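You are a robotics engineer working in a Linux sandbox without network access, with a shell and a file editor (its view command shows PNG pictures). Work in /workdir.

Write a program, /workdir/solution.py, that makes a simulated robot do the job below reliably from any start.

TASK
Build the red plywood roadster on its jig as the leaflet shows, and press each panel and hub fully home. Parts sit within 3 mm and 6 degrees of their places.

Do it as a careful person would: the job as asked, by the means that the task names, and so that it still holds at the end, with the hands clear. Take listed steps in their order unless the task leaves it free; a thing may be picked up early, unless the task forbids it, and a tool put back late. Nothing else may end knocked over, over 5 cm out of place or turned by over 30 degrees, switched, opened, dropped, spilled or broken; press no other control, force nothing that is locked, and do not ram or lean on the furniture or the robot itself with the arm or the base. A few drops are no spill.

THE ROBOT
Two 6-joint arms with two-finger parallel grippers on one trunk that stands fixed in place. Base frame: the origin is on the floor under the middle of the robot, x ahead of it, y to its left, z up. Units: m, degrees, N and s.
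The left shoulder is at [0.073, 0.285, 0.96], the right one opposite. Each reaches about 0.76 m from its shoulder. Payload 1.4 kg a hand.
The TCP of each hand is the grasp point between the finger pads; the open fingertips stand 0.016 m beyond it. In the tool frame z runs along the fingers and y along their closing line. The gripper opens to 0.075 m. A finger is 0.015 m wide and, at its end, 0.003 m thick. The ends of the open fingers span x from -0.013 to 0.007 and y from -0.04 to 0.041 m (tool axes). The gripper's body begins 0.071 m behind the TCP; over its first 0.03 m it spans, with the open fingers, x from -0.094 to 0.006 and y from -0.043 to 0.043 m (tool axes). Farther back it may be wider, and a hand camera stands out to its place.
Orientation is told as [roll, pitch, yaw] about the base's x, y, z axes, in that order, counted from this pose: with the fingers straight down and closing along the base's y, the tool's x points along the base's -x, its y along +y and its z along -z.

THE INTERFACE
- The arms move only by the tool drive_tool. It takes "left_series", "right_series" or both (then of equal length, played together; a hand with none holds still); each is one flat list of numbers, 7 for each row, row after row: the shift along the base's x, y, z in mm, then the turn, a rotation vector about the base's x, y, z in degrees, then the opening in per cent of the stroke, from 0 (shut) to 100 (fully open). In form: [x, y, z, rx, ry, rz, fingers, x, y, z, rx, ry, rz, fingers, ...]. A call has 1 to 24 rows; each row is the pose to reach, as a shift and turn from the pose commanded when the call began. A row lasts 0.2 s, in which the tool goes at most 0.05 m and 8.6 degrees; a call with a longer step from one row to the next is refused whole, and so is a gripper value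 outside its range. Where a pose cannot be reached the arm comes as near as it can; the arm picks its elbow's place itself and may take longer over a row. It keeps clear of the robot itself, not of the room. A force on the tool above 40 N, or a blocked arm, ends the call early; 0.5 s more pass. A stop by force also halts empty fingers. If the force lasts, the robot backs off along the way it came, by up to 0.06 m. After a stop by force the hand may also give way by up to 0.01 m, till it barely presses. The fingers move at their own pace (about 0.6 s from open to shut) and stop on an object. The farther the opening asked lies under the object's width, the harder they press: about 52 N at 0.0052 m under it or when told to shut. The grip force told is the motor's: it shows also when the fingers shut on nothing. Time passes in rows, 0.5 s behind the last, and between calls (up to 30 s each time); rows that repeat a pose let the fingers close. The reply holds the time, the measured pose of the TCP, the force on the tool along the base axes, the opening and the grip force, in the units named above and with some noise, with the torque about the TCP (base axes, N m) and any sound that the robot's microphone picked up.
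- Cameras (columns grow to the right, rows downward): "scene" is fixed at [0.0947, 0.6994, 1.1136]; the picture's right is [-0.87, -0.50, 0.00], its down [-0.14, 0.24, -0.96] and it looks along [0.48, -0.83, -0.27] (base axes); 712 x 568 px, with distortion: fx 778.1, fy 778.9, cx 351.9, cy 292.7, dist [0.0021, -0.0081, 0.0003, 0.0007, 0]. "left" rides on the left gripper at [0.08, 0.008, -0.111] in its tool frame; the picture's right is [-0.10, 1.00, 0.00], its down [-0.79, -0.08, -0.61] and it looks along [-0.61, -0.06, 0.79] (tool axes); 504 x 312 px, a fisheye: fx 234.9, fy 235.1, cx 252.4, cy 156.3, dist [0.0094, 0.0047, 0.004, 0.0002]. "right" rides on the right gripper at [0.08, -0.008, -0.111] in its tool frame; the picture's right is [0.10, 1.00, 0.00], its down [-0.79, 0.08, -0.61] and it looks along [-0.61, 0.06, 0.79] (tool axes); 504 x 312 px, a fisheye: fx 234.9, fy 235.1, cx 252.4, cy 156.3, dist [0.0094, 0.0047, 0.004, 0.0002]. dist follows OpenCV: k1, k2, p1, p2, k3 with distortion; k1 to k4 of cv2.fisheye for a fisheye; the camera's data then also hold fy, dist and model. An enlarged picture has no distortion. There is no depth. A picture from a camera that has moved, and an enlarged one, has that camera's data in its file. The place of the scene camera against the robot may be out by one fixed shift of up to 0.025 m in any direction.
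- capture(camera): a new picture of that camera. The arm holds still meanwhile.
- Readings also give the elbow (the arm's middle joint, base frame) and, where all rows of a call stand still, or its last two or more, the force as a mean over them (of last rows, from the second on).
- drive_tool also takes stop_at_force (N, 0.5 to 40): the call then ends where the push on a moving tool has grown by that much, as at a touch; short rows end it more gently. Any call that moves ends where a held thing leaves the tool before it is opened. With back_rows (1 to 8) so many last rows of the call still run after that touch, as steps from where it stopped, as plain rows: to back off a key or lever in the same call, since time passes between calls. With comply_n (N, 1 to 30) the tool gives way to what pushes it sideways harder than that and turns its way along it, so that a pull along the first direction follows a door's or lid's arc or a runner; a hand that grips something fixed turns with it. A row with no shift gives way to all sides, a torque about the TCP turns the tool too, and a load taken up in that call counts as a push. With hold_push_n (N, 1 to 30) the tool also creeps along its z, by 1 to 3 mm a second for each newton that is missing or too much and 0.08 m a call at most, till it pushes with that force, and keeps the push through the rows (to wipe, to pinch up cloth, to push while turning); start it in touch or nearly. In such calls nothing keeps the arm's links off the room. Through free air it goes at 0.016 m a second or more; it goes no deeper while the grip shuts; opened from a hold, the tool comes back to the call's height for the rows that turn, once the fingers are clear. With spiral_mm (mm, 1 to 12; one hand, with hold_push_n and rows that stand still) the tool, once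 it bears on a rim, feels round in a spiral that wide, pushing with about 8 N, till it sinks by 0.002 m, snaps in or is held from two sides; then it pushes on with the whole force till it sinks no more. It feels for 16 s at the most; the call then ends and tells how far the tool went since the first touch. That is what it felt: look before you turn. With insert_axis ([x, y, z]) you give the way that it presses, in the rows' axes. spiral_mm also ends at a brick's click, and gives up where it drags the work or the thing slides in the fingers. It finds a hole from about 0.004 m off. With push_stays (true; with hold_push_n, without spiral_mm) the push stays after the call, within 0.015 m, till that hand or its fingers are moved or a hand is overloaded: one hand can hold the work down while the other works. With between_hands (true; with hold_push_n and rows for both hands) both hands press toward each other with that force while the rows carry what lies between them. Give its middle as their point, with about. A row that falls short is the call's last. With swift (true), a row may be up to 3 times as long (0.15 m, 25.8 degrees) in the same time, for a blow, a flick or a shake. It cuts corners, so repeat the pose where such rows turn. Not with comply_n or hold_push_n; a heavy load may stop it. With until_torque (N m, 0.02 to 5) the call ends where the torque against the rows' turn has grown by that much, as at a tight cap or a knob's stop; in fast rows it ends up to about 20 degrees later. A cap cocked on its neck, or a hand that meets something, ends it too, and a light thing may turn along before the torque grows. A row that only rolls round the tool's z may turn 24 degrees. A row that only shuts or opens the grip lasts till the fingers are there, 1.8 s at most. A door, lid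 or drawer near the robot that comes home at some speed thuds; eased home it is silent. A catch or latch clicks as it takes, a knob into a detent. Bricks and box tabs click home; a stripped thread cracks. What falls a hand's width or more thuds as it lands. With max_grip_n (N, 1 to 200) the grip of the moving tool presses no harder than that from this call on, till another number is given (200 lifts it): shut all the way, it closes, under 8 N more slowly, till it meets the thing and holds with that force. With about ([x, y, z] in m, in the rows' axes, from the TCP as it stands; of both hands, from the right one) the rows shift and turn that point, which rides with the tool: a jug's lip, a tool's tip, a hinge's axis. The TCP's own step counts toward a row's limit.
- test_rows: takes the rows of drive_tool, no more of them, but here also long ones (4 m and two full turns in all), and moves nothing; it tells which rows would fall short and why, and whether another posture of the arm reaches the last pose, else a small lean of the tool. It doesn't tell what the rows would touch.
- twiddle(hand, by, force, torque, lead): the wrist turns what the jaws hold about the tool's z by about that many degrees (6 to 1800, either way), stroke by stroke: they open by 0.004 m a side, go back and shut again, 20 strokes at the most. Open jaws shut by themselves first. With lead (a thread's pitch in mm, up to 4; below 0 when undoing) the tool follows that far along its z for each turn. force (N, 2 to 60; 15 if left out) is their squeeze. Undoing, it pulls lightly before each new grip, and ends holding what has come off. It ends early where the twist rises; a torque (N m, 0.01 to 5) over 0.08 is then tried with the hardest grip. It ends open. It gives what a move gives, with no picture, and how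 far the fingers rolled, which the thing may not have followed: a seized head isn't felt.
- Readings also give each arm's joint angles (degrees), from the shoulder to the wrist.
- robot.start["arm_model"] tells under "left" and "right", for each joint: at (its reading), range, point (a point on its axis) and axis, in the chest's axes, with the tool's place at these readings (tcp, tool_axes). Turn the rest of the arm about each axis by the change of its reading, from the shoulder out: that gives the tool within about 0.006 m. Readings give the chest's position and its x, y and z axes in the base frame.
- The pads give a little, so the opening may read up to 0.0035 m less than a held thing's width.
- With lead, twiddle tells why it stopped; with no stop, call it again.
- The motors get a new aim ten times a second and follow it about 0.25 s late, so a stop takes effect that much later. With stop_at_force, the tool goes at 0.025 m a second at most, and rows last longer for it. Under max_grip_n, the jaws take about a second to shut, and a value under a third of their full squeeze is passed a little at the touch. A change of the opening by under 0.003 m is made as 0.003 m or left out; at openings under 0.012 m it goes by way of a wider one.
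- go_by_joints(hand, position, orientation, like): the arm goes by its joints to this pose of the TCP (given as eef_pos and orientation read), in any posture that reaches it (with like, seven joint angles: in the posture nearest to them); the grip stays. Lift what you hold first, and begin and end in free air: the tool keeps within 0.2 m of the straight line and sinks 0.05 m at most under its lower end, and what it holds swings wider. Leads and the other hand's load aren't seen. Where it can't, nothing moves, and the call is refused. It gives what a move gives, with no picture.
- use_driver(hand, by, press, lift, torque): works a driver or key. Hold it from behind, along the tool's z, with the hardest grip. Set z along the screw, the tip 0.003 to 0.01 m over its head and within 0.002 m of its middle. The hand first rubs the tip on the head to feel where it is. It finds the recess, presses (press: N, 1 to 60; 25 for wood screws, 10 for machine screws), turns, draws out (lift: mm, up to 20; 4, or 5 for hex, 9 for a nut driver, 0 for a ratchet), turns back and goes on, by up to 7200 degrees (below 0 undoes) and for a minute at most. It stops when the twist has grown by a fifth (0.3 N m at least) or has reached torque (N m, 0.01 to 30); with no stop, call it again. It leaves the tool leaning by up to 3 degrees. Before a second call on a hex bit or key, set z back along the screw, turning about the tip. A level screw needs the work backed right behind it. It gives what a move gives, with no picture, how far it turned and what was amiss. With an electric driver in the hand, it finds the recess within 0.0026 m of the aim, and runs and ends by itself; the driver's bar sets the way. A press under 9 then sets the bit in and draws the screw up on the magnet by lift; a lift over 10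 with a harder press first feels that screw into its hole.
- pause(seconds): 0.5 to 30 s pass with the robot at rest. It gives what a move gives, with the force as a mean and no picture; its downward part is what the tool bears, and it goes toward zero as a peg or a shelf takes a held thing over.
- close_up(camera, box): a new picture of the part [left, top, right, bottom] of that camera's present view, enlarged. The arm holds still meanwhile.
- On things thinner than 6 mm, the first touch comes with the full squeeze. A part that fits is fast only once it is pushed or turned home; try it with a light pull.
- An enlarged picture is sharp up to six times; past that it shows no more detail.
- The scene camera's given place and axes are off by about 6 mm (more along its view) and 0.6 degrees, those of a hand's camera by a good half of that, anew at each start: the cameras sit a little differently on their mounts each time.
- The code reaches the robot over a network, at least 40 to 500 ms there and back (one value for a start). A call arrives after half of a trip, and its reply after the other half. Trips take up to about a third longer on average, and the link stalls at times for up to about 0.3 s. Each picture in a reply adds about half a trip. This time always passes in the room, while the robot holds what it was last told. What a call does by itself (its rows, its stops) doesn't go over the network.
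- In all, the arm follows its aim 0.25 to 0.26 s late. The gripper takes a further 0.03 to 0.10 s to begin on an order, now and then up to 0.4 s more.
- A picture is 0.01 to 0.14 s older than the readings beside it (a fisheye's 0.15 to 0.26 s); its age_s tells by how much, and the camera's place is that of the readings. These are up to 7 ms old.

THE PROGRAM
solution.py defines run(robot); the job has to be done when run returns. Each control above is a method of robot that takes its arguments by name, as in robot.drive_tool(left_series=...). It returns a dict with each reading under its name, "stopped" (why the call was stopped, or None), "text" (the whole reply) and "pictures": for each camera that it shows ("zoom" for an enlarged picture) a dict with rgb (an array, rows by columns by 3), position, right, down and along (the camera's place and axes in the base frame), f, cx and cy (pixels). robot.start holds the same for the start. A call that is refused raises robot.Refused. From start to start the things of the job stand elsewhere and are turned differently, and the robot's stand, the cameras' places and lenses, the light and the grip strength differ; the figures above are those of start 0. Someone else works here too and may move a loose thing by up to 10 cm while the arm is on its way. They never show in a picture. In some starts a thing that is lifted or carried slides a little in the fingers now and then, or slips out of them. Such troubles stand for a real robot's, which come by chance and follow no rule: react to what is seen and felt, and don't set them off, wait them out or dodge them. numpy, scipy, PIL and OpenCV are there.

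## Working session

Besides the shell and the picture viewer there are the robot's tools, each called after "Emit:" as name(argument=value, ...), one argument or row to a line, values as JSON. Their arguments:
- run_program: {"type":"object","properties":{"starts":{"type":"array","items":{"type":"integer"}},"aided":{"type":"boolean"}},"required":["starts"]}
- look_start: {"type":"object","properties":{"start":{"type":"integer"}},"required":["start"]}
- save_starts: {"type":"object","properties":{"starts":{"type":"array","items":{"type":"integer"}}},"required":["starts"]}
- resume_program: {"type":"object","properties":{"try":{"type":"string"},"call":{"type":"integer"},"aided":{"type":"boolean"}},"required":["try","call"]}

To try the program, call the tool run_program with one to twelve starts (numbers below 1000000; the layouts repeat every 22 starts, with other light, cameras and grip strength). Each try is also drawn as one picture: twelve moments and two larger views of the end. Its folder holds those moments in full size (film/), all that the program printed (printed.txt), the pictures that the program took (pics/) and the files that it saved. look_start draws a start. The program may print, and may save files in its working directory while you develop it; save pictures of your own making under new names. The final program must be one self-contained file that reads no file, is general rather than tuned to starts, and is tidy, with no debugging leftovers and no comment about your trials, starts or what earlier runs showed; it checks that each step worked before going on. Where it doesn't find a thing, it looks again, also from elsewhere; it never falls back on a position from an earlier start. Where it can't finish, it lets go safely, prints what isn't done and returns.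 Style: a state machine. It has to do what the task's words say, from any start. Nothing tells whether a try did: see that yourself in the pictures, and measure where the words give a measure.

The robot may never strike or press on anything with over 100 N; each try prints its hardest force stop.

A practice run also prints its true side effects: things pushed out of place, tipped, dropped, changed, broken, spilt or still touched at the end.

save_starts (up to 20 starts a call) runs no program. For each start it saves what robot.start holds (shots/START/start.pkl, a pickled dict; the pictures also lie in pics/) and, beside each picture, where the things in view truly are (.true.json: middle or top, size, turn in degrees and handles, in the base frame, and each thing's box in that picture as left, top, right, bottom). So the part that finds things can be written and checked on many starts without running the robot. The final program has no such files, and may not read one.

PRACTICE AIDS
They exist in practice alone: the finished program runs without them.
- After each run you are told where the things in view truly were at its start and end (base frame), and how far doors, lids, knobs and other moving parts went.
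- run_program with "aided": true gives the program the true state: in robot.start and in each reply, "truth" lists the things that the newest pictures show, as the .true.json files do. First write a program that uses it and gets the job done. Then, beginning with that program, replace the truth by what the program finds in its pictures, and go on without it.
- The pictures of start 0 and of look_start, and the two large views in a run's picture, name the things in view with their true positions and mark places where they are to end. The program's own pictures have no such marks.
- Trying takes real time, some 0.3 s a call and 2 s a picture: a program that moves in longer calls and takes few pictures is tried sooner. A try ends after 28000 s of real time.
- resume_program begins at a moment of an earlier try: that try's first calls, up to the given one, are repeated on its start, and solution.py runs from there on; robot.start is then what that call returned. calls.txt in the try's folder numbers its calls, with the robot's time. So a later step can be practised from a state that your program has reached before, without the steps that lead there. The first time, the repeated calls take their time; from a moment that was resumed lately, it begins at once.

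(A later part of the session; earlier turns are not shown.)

```bash
cd /workdir; grep -E '==|!!|servo|gate|swept|STATE|BAD|Error' runs/018_start3/log.txt | cut -c1-190
```

```text
[0 0s] STATE begin  t=0
[11 16s]   see jaws Z q0.35 s171 m40 BAD [-0.3  0.  -0.2 -0.  -0.2 -0.1]
[14 20s]   see wheel rack F q0.99 s6 m0 BAD [ 0.3 -0.1 -0.8  0.1 -0.1  0. ]
[14 20s]   see rear deck F q0.46 s7 m0 BAD [-0.8 -0.1 -0.7  0.1  0.1 -0.1]
[20 29s]   see jaws Z q0.49 s165 m53 BAD [-0.4 -0.  -0.2 -0.1 -0.2 -0.1]
[23 32s]   see panel rack F q0.93 s9 m0 BAD [ 0.5  0.5  0.4  0.  -0.  -0.1]
[26 36s]   see rear deck S q0.00 s0 m0 BAD [0. 0. 0. 0. 0. 0.]
[28 37s]   see side rack S q0.51 s369 m9 BAD [ 0.3 -2.1 -0.9 -0.1  0.   0. ]
[29 38s] STATE choose  t=40
[29 38s] STATE pick left side t=40
[36 46s]   servo l [ 1.3  1.6 -0.5 -0.1 -0.2  0.2] -> [ 1.3  1.6 -0.5 -0.1 -0.2  0.2] n 0
[38 48s]   see side rack S q0.34 s97 m7 BAD [-0.3  0.4  0.5 -0.   0.1 -0. ]
[40 50s]   servo l [ 1.1  3.2 -1.6  0.   0.   0.3] -> [ 0.4  0.2 -1.3  0.1  0.1  0. ] n 1
[45 60s] STATE carry left side t=69
[45 60s] STATE offer left side t=69
[58 86s]   servo l [ 2.2  1.  -3.8  0.1 -0.4  0.1] -> [ 1.2 -0.9  2.5 -0.6 -0.3  0.1] n 5
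[65 95s]   servo l [ 0.7 -1.5  2.9 -0.7 -0.2 -0. ] -> [ 2.9 -3.   2.4 -1.1 -0.5 -0. ] n 5
[65 95s] STATE insert left side t=98
[68 100s]   gate 20 [-0.6 -0.2 12.8  0.2  0.4 -0. ] [ 0.38 -0.8   1.81]
[71 104s]   gate 11 [ 0.1 -0.2  4.8 -0.   0.  -0. ] [ 0.4  -0.81  1.56]
[74 109s] == home3 read [-1.6 -0.3  0.6  0.3  0.1 -0.1] seen [-0.1  0.2  0.9  0.4  0.1 -0. ] F [-1.43  1.22  7.28] w 5.50 grasp [ 0.5 -0.   0.1  0.4 -0.5 -0. ]
[77 113s] == home7 read [0.5 0.9 1.6 0.1 0.2 0.1] seen [-0.1  0.1  0.9  0.3  0.   0. ] F [ 3.18 -4.2   6.78] w 5.50 grasp [ 0.6 -0.   0.1  0.3 -0.5 -0.1]
[80 117s] == home11 read [-0.6  1.1  0.2 -0.1  0.1 -0.1] seen [ 0.3  0.3  0.5  1.3  0.  -0.1] F [ 3.63 -4.39  9.14] w 5.50 grasp [ 0.4 -0.1  0.2  0.4 -0.5 -0.1]
[81 119s] !! drive_tool None ['heard: snap']
[83 122s] == home15 read [-1.1  0.6 -1.4 -0.4  0.2 -0.1] seen [ 0.2 -0.1 -0.5 -0.2  0.1  0. ] F [ 3.95 -3.98 12.87] w 5.50 grasp [ 0.2 -0.   0.3  0.5 -0.6 -0.1]
[86 126s] == home19 read [-3.4  0.2 -2.7  1.   0.7 -0.5] seen [-0.1 -0.  -0.1 -0.   0.2  0. ] F [-4.23  4.36 20.44] w 5.50 grasp [ 0.3 -0.   0.2  0.5 -0.5 -0.1]
[89 131s]   see chassis S q0.43 s440 m2 BAD [ 0.  0.  0. -0.  0.  0.]
[90 132s] == relaxed read [ 5.4 -1.8  4.8 -0.7 -0.7  0.4] seen [-0.1 -0.  -0.2 -0.1  0.2 -0. ] F [-2.3  2.1  0.2] w 5.50 grasp [ 0.4 -0.   0.2  0.4 -0.6 -0. ]
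[95 138s] == final [-0.16  0.04 -0.01  0.32  0.05  0.11]
[95 138s] STATE choose left side t=123
[95 138s] STATE pick right side t=123
[100 143s]   see side rack S q0.32 s88 m21 BAD [ 0.  -0.7 -0.4 -0.1  0.   0.1]
[100 143s]   see side S q0.36 s68 m11 BAD [-0.4 -0.4 -0.1 -0.6  0.8  0. ]
[102 145s]   servo l [ 0.   2.3 -0.5 -0.   0.1  0.2] -> [ 0.   2.3 -0.5 -0.   0.1  0.2] n 0
[104 147s]   see side rack S q0.06 s53 m0 BAD [-0. -0. -0. -0.  0.  0.]
[104 147s]   see side S q0.46 s6 m0 BAD [-0.  -0.1 -0.1  0.  -0.1  0. ]
[105 148s]   see side rack Z q0.43 s172 m2 BAD [ 0.2  0.8 -0.1 -0.1 -0.1  0.1]
[105 148s]   see side Z q0.43 s176 m2 BAD [ 0.1  0.8 -0.  -0.1 -0.2  0.1]
[106 149s]   servo l [-0.8  0.5 -1.  -0.   0.2 -0. ] -> [-0.8  0.8 -0.7 -0.4  0.2 -0. ] n 1
[111 157s]   see side Z q0.13 s186 m23 BAD [ 0.7  0.2  0.8  0.6 -0.8  0.1]
[111 157s] STATE carry right side t=150
[111 157s] STATE offer right side t=150
[123 178s]   servo l [-0.7 -2.7  0.8 -0.1 -0.4 -0.4] -> [ 0.2  0.2 -0.2 -0.  -0.1  0. ] n 4
[125 180s]   servo l [ 0.3  0.1  0.4 -0.1 -0.1 -0.1] -> [ 0.3  0.1  0.4 -0.1 -0.1 -0.1] n 0
[125 180s] STATE insert right side t=170
[128 185s]   gate 20 [-0.7 -0.2 14.5 -0.1  0.  -0.1] [ 0.43 -1.38  1.71]
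[131 190s]   gate 11 [-0.3 -0.2  8.8 -0.2 -0.1 -0. ] [-0.41  0.11  1.77]
[134 195s] == home3 read [-0.9  0.5  0.9  0.2  0.2 -0. ] seen [-0.3  0.2  1.   0.1 -0.3 -0. ] F [-5.27  7.16  1.76] w 5.50 grasp [-1.   0.1 -1.   0.5 -1.7 -0.6]
[137 199s] == home7 read [-1.7  0.1 -0.4  0.1  0.2 -0.2] seen [-0.3  0.1  0.9  0.1 -0.2  0.1] F [-4.53  6.71  5.96] w 5.50 grasp [-1.   0.1 -1.   0.5 -1.7 -0.7]
[140 203s] == home11 read [-0.5  0.4 -0.4  0.3 -0.  -0.3] seen [ 0.  -0.1  0.9  0.2 -0.2 -0.1] F [-2.79  2.88 12.65] w 5.50 grasp [-1.   0.1 -1.   0.5 -1.7 -0.7]
[143 208s] == home15 read [-0.9  0.8 -0.6  0.3  0.  -0. ] seen [ 0.  -0.2  0.8 -0.3 -0.2 -0. ] F [-2.96  1.5  18.89] w 5.50 grasp [-0.9  0.1 -1.1  0.4 -1.7 -0.7]
[144 210s] !! drive_tool stopped in row 3 (left hand): the arm was blocked; the commanded pose is now the measured one ['stops so far: 1', 'stopped in row 3 (left hand): the arm was blocked;
```

```bash
cd /workdir && wc -l src/* dev/* && cat build.sh
```

```text
    91 src/10_geometry.py
   248 src/20_solids.py
   132 src/30_models.py
   208 src/40_vision.py
    73 src/45_search.py
    91 src/50_world.py
    81 src/55_kinematics.py
   241 src/60_arm.py
   216 src/70_planner.py
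   118 src/80_cell.py
   189 src/90_job.py
     0 dev/P.json
    15 dev/a3.py
    23 dev/a7.py
    86 dev/ba.py
    40 dev/base0.py
    20 dev/base1.py
     6 dev/d1.py
     7 dev/d2.py
    39 dev/d3.py
    28 dev/d4.py
    17 dev/d5.py
    10 dev/d6.py
    16 dev/e1.py
    13 dev/e10.py
     5 dev/e11.py
    22 dev/e2.py
    36 dev/e3.py
    39 dev/e4.py
    18 dev/e5.py
    29 dev/e6.py
    28 dev/e7.py
    16 dev/e8.py
    21 dev/e9.py
     6 dev/ed.py
    13 dev/f1.py
     5 dev/f2.py
     7 dev/f3.py
     6 dev/f4.py
     9 dev/f5.py
    44 dev/f6.py
    16 dev/fake.py
    50 dev/g1.py
    18 dev/k0.py
    16 dev/k1.py
    36 dev/kin.py
   137 dev/layouts.pkl
    43 dev/lib.py
    17 dev/mont.py
     3 dev/mounts.pkl
    14 dev/p1.py
    14 dev/p2.py
   108 dev/pm.py
     8 dev/s1.py
    39 dev/s2.py
    21 dev/s3.py
    11 dev/t1.py
    13 dev/t2.py
    13 dev/t3.py
    19 dev/t4.py
    65 dev/tools.py
    91 dev/wrap.py
  3064 total
#!/bin/bash
# build.sh final | build.sh "dict(ck=..., until=...)" [experiment.py]
cd /workdir
python3 - "$@" <<'PY'
import sys,glob
src='\n\n'.join(open(f).read().strip('\n')+'\n' for f in sorted(glob.glob('src/*.py')))
if sys.argv[1]!='final':
    src+='\nOPT = '+sys.argv[1]+'\n'+(open(sys.argv[2]).read() if len(sys.argv)>2 else '')+open('dev/wrap.py').read()
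compile(src,'solution.py','exec');open('solution.py','w').write(src)
PY
```

```bash
cd /workdir && cat src/10_geometry* src/20_solids* src/30_models*
```

```text
"""Builds the red plywood roadster on its jig.

Lengths are in mm, angles in degrees, poses are 4 x 4 matrices in the base frame.

Every part is known as a cut-out of plywood. The hand cameras match these shapes against their pictures, which tells
where a hand truly is, how a part lies in the fingers and whether it has gone home. The arms are steered on that.
"""
import itertools

import cv2
import numpy as np
from scipy.spatial.transform import Rotation

# ---------------------------------------------------------------------------------------------------------- geometry

X, Y, Z = np.eye(3)
ROW_TIME = 0.2


def turn(vector):
    """The pose that turns by a rotation vector."""
    pose = np.eye(4)
    pose[:3, :3] = cv2.Rodrigues(np.radians(np.asarray(vector, float)))[0]
    return pose


def shift(x, y=None, z=None):
    pose = np.eye(4)
    pose[:3, 3] = x if y is None else (x, y, z)
    return pose


def frame(u, v, origin=(0, 0, 0)):
    """The pose whose first two axes are u and v."""
    pose = shift(origin)
    pose[:3, :3] = np.array([u, v, np.cross(u, v)], float).T
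    return pose


def inverse(pose):
    result = np.eye(4)
    result[:3, :3] = pose[:3, :3].T
    result[:3, 3] = -pose[:3, :3].T @ pose[:3, 3]
    return result


def apply(pose, points):
    return np.asarray(points, float) @ pose[:3, :3].T + pose[:3, 3]


def twist(motion, pivot):
    """The pose that turns by motion[3:] about the pivot and shifts it by motion[:3]."""
    return shift(pivot + motion[:3]) @ turn(motion[3:]) @ shift(-pivot)


def difference(to, start):
    """Shift and rotation vector that take one pose to another."""
    rotation = Rotation.from_matrix(to[:3, :3] @ start[:3, :3].T)
    return np.r_[to[:3, 3] - start[:3, 3], rotation.as_rotvec(degrees=True)]


def moved(pose, motion):
    return twist(np.asarray(motion, float), pose[:3, 3]) @ pose


def line(start, goal, speed):
    """The poses on the straight way to a goal, one for each row of a move at a speed."""
    step = difference(goal, start)
    count = int(max(norm(step[:3]), 3 * norm(step[3:])) / (speed * ROW_TIME)) + 2
    return [moved(start, step * (k + 1) / count) for k in range(count)]


def norm(vectors):
    return np.linalg.norm(vectors, axis=-1)


def unit(vectors):
    return vectors / np.maximum(norm(vectors), 1e-12)[..., None]


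def heading(vector):
    return np.degrees(np.arctan2(vector[1], vector[0]))


def spread(shifts, turns, axes=None):
    """Covariance of a motion, from standard deviations along and about the axes of a pose."""
    deviations = np.r_[np.ones(3) * shifts, np.ones(3) * turns]
    basis = np.kron(np.eye(2), np.eye(3) if axes is None else axes[:3, :3])
    return basis @ np.diag(deviations ** 2) @ basis.T


# ------------------------------------------------------------------------------------------------------------ solids

(NOTHING, TABLE, PALE, BURNT, BEECH, RED, BLACK, WHITE, YELLOW, ORANGE, LEATHER, METAL, HAND) = range(13)
COLOURS = np.array([(0, 0, 0), (62, 155, 160), (228, 208, 160), (112, 72, 42), (172, 128, 80), (178, 52, 42),
                    (66, 58, 58), (232, 230, 220), (235, 195, 55), (225, 130, 45), (112, 66, 54), (190, 190, 190),
                    (66, 66, 66)], float)


def arc(u, v, radius, start, end, count):
    angles = np.radians(np.linspace(start, end, count))
    return list(zip(u + radius * np.cos(angles), v + radius * np.sin(angles)))


def circle(u, v, radius, count=24):
    return arc(u, v, radius, 0, 360, count + 1)[:-1]


def rectangle(u0, u1, v0, v1):
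    return [(u0, v0), (u1, v0), (u1, v1), (u0, v1)]


def mirrored(half):
    """An outline from its right half, given from the bottom up."""
    return list(half) + [(-u, v) for u, v in half[::-1] if u]


def wound(points, sense):
    ring = np.array(points, float)
    after = np.roll(ring, -1, axis=0)
    area = np.sum(ring[:, 0] * after[:, 1] - ring[:, 1] * after[:, 0])
    return ring if area * sense > 0 else ring[::-1]


class Slab:
    """A flat cut-out: an outline with holes in the u-v plane of its frame, and prints on both faces."""

    def __init__(self, outline, holes=(), prints=(), thickness=6.0, face=PALE, rim=BURNT, pose=None, sharp=True):
        self.pose = np.eye(4) if pose is None else pose
        self.half, self.face, self.rim, self.sharp = thickness / 2, face, rim, sharp
        self.rings = [wound(outline, 1)] + [wound(hole, -1) for hole in holes]
        self.prints = [(wound(ring, 1), colour) for ring, colour in prints]
        self.starts = np.vstack(self.rings)
        self.runs = np.vstack([np.roll(ring, -1, axis=0) - ring for ring in self.rings])
        self.normals = unit(self.runs[:, ::-1] * (1, -1))
        self.low = np.r_[self.starts.min(0), -self.half]
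        self.high = np.r_[self.starts.max(0), self.half]
        self.scale = min(20.0, 1000 / np.sqrt(np.prod((self.high - self.low)[:2])))
        self.map = self.painted()

    def painted(self):
        width, height = ((self.high - self.low)[:2] * self.scale).astype(int) + 2
        picture = np.zeros((height, width), np.uint8)
        layers = [(self.rings[0], self.face)] + self.prints + [(ring, NOTHING) for ring in self.rings[1:]]
        for ring, colour in layers:
            corners = np.round((ring - self.low[:2]) * self.scale * 16).astype(np.int32)
            cv2.fillPoly(picture, [corners], int(colour), shift=4)
        return picture

    def colour_at(self, points):
        cells = np.round((points - self.low[:2]) * self.scale).astype(int)
        inside = (cells >= 0).all(1) & (cells < self.map.shape[::-1]).all(1)
        colours = np.zeros(len(points), np.uint8)
        colours[inside] = self.map[cells[inside, 1], cells[inside, 0]]
        return colours

    def hit(self, origin, rays, limit):
        """Which rays meet the slab nearer than their limit, with depth, colour and normal there."""
        rays = np.where(np.abs(rays) < 1e-9, 1e-9, rays)
        first, second = (self.low - origin) / rays, (self.high - origin) / rays
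        enter, leave = np.minimum(first, second).max(1), np.maximum(first, second).min(1)
        chosen = np.flatnonzero((enter <= leave) & (leave > 0) & (enter < limit))
        rays = rays[chosen]
        depth, colour, normal = np.full(len(chosen), np.inf), np.zeros(len(chosen), np.uint8), np.zeros_like(rays)
        if len(chosen) and abs(origin[2]) > self.half:
            reach = (np.sign(origin[2]) * self.half - origin[2]) / rays[:, 2]
            colour = self.colour_at(origin[:2] + reach[:, None] * rays[:, :2])
            depth[colour > 0] = reach[colour > 0]
            normal[:, 2] = np.sign(origin[2])
        rest = np.flatnonzero(colour == 0)
        facing = np.flatnonzero(np.sum((origin[:2] - self.starts) * self.normals, 1) > 0)
        if len(rest) and len(facing):
            to, run, ray = self.starts[facing] - origin[:2], self.runs[facing], rays[rest, None]
            cross = ray[..., 0] * run[:, 1] - ray[..., 1] * run[:, 0] + 1e-12
            reach = (to[:, 0] * run[:, 1] - to[:, 1] * run[:, 0]) / cross
            along = (to[:, 0] * ray[..., 1] - to[:, 1] * ray[..., 0]) / cross
            missed = (along < 0) | (along > 1) | (reach <= 0) | (np.abs(origin[2] + reach * ray[..., 2]) > self.half)
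            reach[missed] = np.inf
            depth[rest], colour[rest] = reach.min(1), self.rim
            normal[rest] = np.c_[self.normals[facing[reach.argmin(1)]], np.zeros(len(rest))]
        nearer = depth < limit[chosen]
        return chosen[nearer], depth[nearer], colour[nearer], normal[nearer]

    def lines(self):
        """The edges that can show in a picture, as pairs of points in the frame of the body."""
        pairs = []
        for ring in self.rings + [ring for ring, _ in self.prints]:
            for w in (-self.half, self.half):
                corners = np.c_[ring, np.full(len(ring), w)]
                pairs += zip(corners, np.roll(corners, -1, axis=0))
        for ring in self.rings:
            runs = unit(np.roll(ring, -1, axis=0) - ring)
            for corner in ring[np.sum(runs * np.roll(runs, 1, axis=0), 1) < 0.87]:
                pairs.append((np.r_[corner, -self.half], np.r_[corner, self.half]))
        return apply(self.pose, pairs)

    def distance(self, points, within):
        """How far the nearest of some points, in the frame of the body, lies outside the slab, up to a limit."""
        points = apply(inverse(self.pose), points)
        points = points[np.maximum(self.low - points, points - self.high).max(1) < max(within, 0)]
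        if not len(points):
            return within
        to = points[:, None, :2] - self.starts
        share = np.clip(np.sum(to * self.runs, 2) / np.sum(self.runs ** 2, 1), 0, 1)
        across = norm(to - share[..., None] * self.runs).min(1)
        across[self.colour_at(points[:, :2]) > 0] *= -1
        above = np.abs(points[:, 2]) - self.half
        outside = np.hypot(np.maximum(across, 0), np.maximum(above, 0))
        return min(within, (outside + np.minimum(np.maximum(across, above), 0)).min())


class Taper:
    """A solid between two level rectangles, each given as x0, x1, y0, y1, z."""

    def __init__(self, first, second, colour, sharp=False):
        self.pose, self.face, self.sharp = np.eye(4), colour, sharp
        self.corners = np.array([[(u, v, level[4]) for u, v in rectangle(*level[:4])] for level in (first, second)])
        lower, upper = self.corners
        faces = [lower, upper] + [np.array([lower[k - 1], lower[k], upper[k], upper[k - 1]]) for k in range(4)]
        normals = unit(np.array([np.cross(face[2] - face[0], face[3] - face[1]) for face in faces], float))
        middles = np.mean(faces, 1)
        self.normals = normals * np.sign(np.sum(normals * (middles - middles.mean(0)), 1))[:, None]
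        self.heights = np.sum(self.normals * middles, 1)

    def hit(self, origin, rays, limit):
        rate = rays @ self.normals.T + 1e-12
        reach = (self.heights - self.normals @ origin) / rate
        enter = np.where(rate < 0, reach, -np.inf)
        depth = enter.max(1)
        chosen = np.flatnonzero((depth <= np.where(rate > 0, reach, np.inf).min(1)) & (depth > 0) & (depth < limit))
        return chosen, depth[chosen], self.face, self.normals[enter[chosen].argmax(1)]

    def lines(self):
        lower, upper = self.corners
        return np.array([(ring[k - 1], ring[k]) for ring in (lower, upper) for k in range(4)] + list(zip(lower, upper)))

    def distance(self, points, within):
        return min(within, (points @ self.normals.T - self.heights).max(1).min())


def block(x0, x1, y0, y1, z0, z1, colour):
    return Taper((x0, x1, y0, y1, z0), (x0, x1, y0, y1, z1), colour)


class Shape:
    """Slabs joined rigidly, with points along their edges."""

    def __init__(self, *slabs):
        self.slabs = slabs
        points, tangents, sharp, probes = [], [], [], []
        for slab in slabs:
            for start, end in slab.lines():
                probes.append(np.linspace(start, end, 2 + int(norm(end - start) / 4)))
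                count = max(1, int(norm(end - start) / (1.0 if slab.sharp else 3.0)))
                points.append(start + (np.arange(count)[:, None] + 0.5) / count * (end - start))
                tangents += [unit(end - start)] * count
                sharp += [slab.sharp] * count
        order = np.random.default_rng(0).permutation(len(sharp))
        self.points, self.tangents = np.vstack(points)[order], np.array(tangents)[order]
        self.sharp, probes = np.array(sharp)[order], np.vstack(probes)
        self.probes = probes[np.unique(probes // 2, axis=0, return_index=True)[1]]
        self.middle = (self.points.min(0) + self.points.max(0)) / 2
        self.radius, self.extent = norm(self.points - self.middle).max() + 1, self.points.max(0) - self.middle


class Body:
    """A shape at a pose, which is counted from its carrier if it has one."""

    def __init__(self, name, shape, local=None, carrier=None):
        self.name, self.shape, self.carrier = name, shape, carrier
        self.local = np.eye(4) if local is None else local

    @property
    def pose(self):
        return self.local if self.carrier is None else self.carrier.pose @ self.local

    @pose.setter
    def pose(self, pose):
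        self.local = pose if self.carrier is None else inverse(self.carrier.pose) @ pose

    @property
    def middle(self):
        return apply(self.pose, self.shape.middle)

    def attach(self, carrier):
        pose = self.pose
        self.carrier = carrier
        self.pose = pose

    def effect(self, pivot):
        """How an error along and about the body's own axes moves it, as a motion about the pivot."""
        axes, lever = self.pose[:3, :3], pivot - self.pose[:3, 3]
        return np.block([[axes, np.radians(np.cross(axes.T, lever).T)], [0 * axes, axes]])

    def correct(self, error):
        self.local = self.local @ shift(error[:3]) @ turn(error[3:])

    @property
    def probes(self):
        return apply(self.pose, self.shape.probes)

    def distance(self, points, within):
        """How far the nearest of the points lies outside the body, up to a limit."""
        local = apply(inverse(self.pose), points)
        local = local[(np.abs(local - self.shape.middle) < self.shape.extent + within).all(1)]
        return min(slab.distance(local, within) for slab in self.shape.slabs) if len(local) else within


def clearance(bodies, others, within=10.0):
    """The least gap between two groups of bodies, up to a limit."""
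    for other in others:
        near = [body for body in bodies
                if norm(body.middle - other.middle) < body.shape.radius + other.shape.radius + within]
        if near and within > 0:
            within = other.distance(np.vstack([body.probes for body in near]), within)
            within = min(body.distance(other.probes, within) for body in near) if other.name != "table" else within
    return within


def cast(bodies, origin, rays):
    """Depth, material, normal and body number of the first thing on each ray."""
    depth, colour = np.full(len(rays), np.inf), np.zeros(len(rays), np.uint8)
    normal, owner = np.zeros_like(rays), np.full(len(rays), -1)
    for number, body in enumerate(bodies):
        to = body.middle - origin
        near = np.flatnonzero(norm(np.cross(rays, to)) < body.shape.radius)
        for slab in body.shape.slabs if len(near) else ():
            pose = body.pose @ slab.pose
            hit, reach, material, facing = slab.hit(apply(inverse(pose), origin), rays[near] @ pose[:3, :3],
                                                    depth[near])
            hit = near[hit]
            depth[hit], colour[hit], normal[hit], owner[hit] = reach, material, facing @ pose[:3, :3].T, number
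    return depth, colour, normal, owner


def shaded(colour, normal):
    return COLOURS[colour] * (0.66 + 0.34 * normal[:, 2:])


# ------------------------------------------------------------------------------------------- the kit and the workplace
# The car's frame has x from nose to tail and its origin in the middle of the floor's top face. A part's own frame is
# parallel to it when the part is in place.

TABLE_HEIGHT, FLOOR_HEIGHT, POCKET_HEIGHT, STAND_HEIGHT = 740.0, 26.0, 7.0, 14.0
ACROSS, ALONG = frame(Y, Z), frame(X, Z)
AXLES, TRACK, AXLE_HEIGHT, STUB_END = (-70, 70), 33, 8, 59.5
RADIATOR_X, FRONT_WALL_X, WINDSCREEN_X, REAR_WALL_X, TAILBOARD_X = STATIONS = (-103, -36, -14, 46, 103)


def slot(u, edge, bottom, edge_beyond=None):
    """The corners of a chamfered slot that opens at an edge, counter-clockwise round the panel."""
    sign = np.sign(edge - bottom)
    beyond = edge if edge_beyond is None else edge_beyond
    return [(u + sign * 4.8, edge), (u + sign * 3.2, edge - sign * 1.6), (u + sign * 3.2, bottom),
            (u - sign * 3.2, bottom), (u - sign * 3.2, beyond - sign * 1.6), (u - sign * 4.8, beyond)]


def lengthwise(half):
    """An outline that is symmetric about u, from (half width, u) pairs."""
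    return [(u, v) for v, u in mirrored(half)]


def mortise(u, half_width):
    return rectangle(u - 3.27, u + 3.27, -half_width - 0.27, half_width + 0.27)


def chassis_shape():
    floor = arc(109, 31, 5, 0, 90, 4) + arc(-109, 31, 5, 90, 180, 4)
    axle = mirrored([(44, 0), (44, 3), (57.9, 3), (STUB_END, 4.6), (STUB_END, 11.4), (57.9, 13), (44, 13), (44, 20)]
                    + slot(TRACK, 20, 11))
    bumper = lengthwise([(38, -114), (42.5, -113), (42.5, -118.4), (14, -125.2)])
    low = -FLOOR_HEIGHT
    return Shape(Slab(floor + [(-u, -v) for u, v in floor], [mortise(x, 8) for x in STATIONS], pose=shift(0, 0, -3)),
                 *[Slab(axle, pose=shift(x, 0, 0) @ ACROSS) for x in AXLES],
                 Slab(bumper, face=BLACK, pose=shift(0, 0, -3)),
                 block(10.3, 31.6, -26.6, 26.6, 0, 12, LEATHER), block(31.6, 37.8, -26.6, 26.6, 0, 27.2, LEATHER),
                 block(-108, 108, -30, 30, low, -6, BEECH), block(-132.8, -125, -14, 14, low, -2, BEECH),
                 block(116, 124, -14, 14, low, -2, BEECH), block(-134, 146, -20, 20, low, low + 5, BEECH),
                 block(-21.8, 21.8, 36.8, 42, low, -2, BEECH), block(-21.8, 21.8, -42, -36.8, low, -2, BEECH))


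def side_shape():
    door = [(15.2 + 17.2 * u, 36 - 8.3 * v) for u, v in arc(0, 0, 1, 0, 180, 9)]
    outline = ([(-113, 0)] + slot(AXLES[0], 0, 11) + slot(AXLES[1], 0, 11)
               + [(119, 0), (125.5, 10), (126.8, 19), (123.5, 28.4), (119.8, 32.2), (112.2, 36)]
               + slot(TAILBOARD_X, 36, 22) + slot(REAR_WALL_X, 36, 22) + door + [(-4, 40)] + slot(WINDSCREEN_X, 40, 22)
               + [(-21.6, 40), (-24.6, 36)] + slot(FRONT_WALL_X, 36, 22) + slot(RADIATOR_X, 36, 22) + [(-113, 36)])
    return Shape(Slab(outline, prints=[(circle(14, 17, 7.5), WHITE)], face=RED, pose=ALONG))


FEET = [(6.4, -5), (8, -3.4), (8, 0)] + slot(TRACK, 0, 22, 8) + [(43, 8), (43, 34)]


def cross_shape(tab, holes=(), prints=(), face=PALE):
    outline = mirrored(FEET + [(40, 37), (30, 38), (27, 44), (tab, 44), (tab, 50.4), (tab - 1.6, 52)])
    return Shape(Slab(outline, holes, prints, face=face, pose=ACROSS))


def lamps(radius, colour):
    return [(circle(u, 30, radius, 16), colour) for u in (-TRACK, TRACK)]


def windscreen_shape():
    outline = mirrored(FEET + [(39, 39), (33.2, 74.5), (31, 79), (26.7, 82), (0, 84)])
    return Shape(Slab(outline, [mirrored([(28, 52), (25, 74), (0, 76)])], pose=ACROSS))


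def wheel_shape():
    holes = [circle(0, 0, 6.2)] + [circle(u, v, 3.8, 16) for u, v in circle(0, 0, 18.2, 6)]
    ring = [(circle(0, 0, 24.65, 48), WHITE), (circle(0, 0, 23.5, 48), BLACK)]
    return Shape(Slab(circle(0, 0, 28, 48), holes, ring, face=BLACK, pose=ALONG))


SHAPES = {
    "chassis": chassis_shape(),
    "side": side_shape(),
    "wall": cross_shape(15, holes=[circle(0, 22, 8)]),
    "radiator": cross_shape(10, face=BLACK, prints=lamps(5.3, YELLOW) + [
        (rectangle(u - 0.85, u + 0.85, 6, 38), METAL) for u in range(-18, 19, 6)]),
    "tailboard": cross_shape(6, face=RED, prints=lamps(4, ORANGE) + [(rectangle(-16, 16, 14, 26), WHITE)]),
    "windscreen": windscreen_shape(),
    "engine cover": Shape(Slab(lengthwise([(22.3, -44.5), (24.3, -42.5), (28, -10.5), (28, 42.5), (26, 44.5)]),
                               [mortise(-33.5, 10), mortise(33.5, 15)], [(rectangle(-27.5, 27.5, -5, 5), WHITE)],
                               face=RED)),
    "rear deck": Shape(Slab(lengthwise([(26, -40), (28, -38), (28, 16), (18, 38), (0, 40)]),
                            [mortise(-30, 15), mortise(27, 6)],
                            [(circle(-2, 0, 17, 32), BLACK), (circle(-2, 0, 9), RED)], face=RED)),
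    "wheel": wheel_shape(),
    "hub": Shape(Slab(circle(0, 0, 13, 32), [rectangle(-3.2, 3.2, -5.2, 5.2)], pose=ALONG)),
    "side rack": Shape(block(-35, 35, -130, 130, 0, 18, BEECH)),
    "panel rack": Shape(block(-52, 52, -105, 105, 0, 17.7, BEECH)),
    "wheel rack": Shape(block(-56, 56, -110, 110, 0, 15.7, BEECH)),
    "stand": Shape(block(-32, 32, -19, 19, 0, STAND_HEIGHT, BEECH)),
    "table": Shape(block(150, 1100, -800, 800, TABLE_HEIGHT - 30, TABLE_HEIGHT, TABLE)),
}


def pocket(kind, x, y, z, yaw=0):
    return kind, shift(x, y, POCKET_HEIGHT + z) @ turn(yaw * Z)


POCKETS = {
    "side rack": [pocket("side", x, 7, 0, -90) for x in (-21, 21)],
    "panel rack": [pocket("radiator", -38, 50, 5), pocket("tailboard", -38, -50, 5), pocket("wall", 0, 50, 5),
                   pocket("wall", 0, -50, 5), pocket("windscreen", 39, 0, 5)],
    "wheel rack": [pocket("wheel", x, y, 28, 90) for x in (0, 42) for y in (-45, 45)]
                  + [pocket("hub", -42, y, 13, 90) for y in (-90, -30, 30, 90)],
}


def finger_shape(sign):
    levels = [(-4, 5.5, 0, 1.7, 16), (-7, 7, 0, 1.75, 14.5), (-28, 8.1, 0, 6.4, -13.9), (-37, 8.3, 0.8, 10.5, -24),
              (-57, 8.6, 1.7, 15.4, -36), (-94, 9, 3, 22.7, -54), (-94, 9, 3, 22.7, -62)]
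    back = [(-11, -9, 1.9, 2.3, 10), (-48, -37, 3.5, 9, -24), (-90, -80, 4, 16, -45)]
    pieces = []
    for rectangles, sharp in ((levels, True), (back, False)):
        rectangles = [(x0, x1, sign * y0, sign * y1, z) for x0, x1, y0, y1, z in rectangles]
        pieces += [Taper(first, second, HAND, sharp) for first, second in zip(rectangles, rectangles[1:])]
    return Shape(*pieces)


SHAPES.update({
    "finger": finger_shape(1),
    "thumb": finger_shape(-1),
    "palm": Shape(block(-94, 9, -44, 44, -101, -61, HAND), block(-74, -14, -30, 30, -200, -101, HAND)),
    "forearm": Shape(block(-40, 275, -42, 42, 15, 100, HAND)),
    "wrist": Shape(block(-35, 110, -45, 45, -40, 75, HAND)),
    "mount": Shape(block(-14, 80, -8, 8, -126, -114, HAND),
                   Slab(rectangle(-11.5, 11.5, -11.5, 11.5), thickness=23, face=HAND, rim=HAND, sharp=False,
                        pose=shift(87, 0, -120) @ turn(-37.6 * Y))),
})
```

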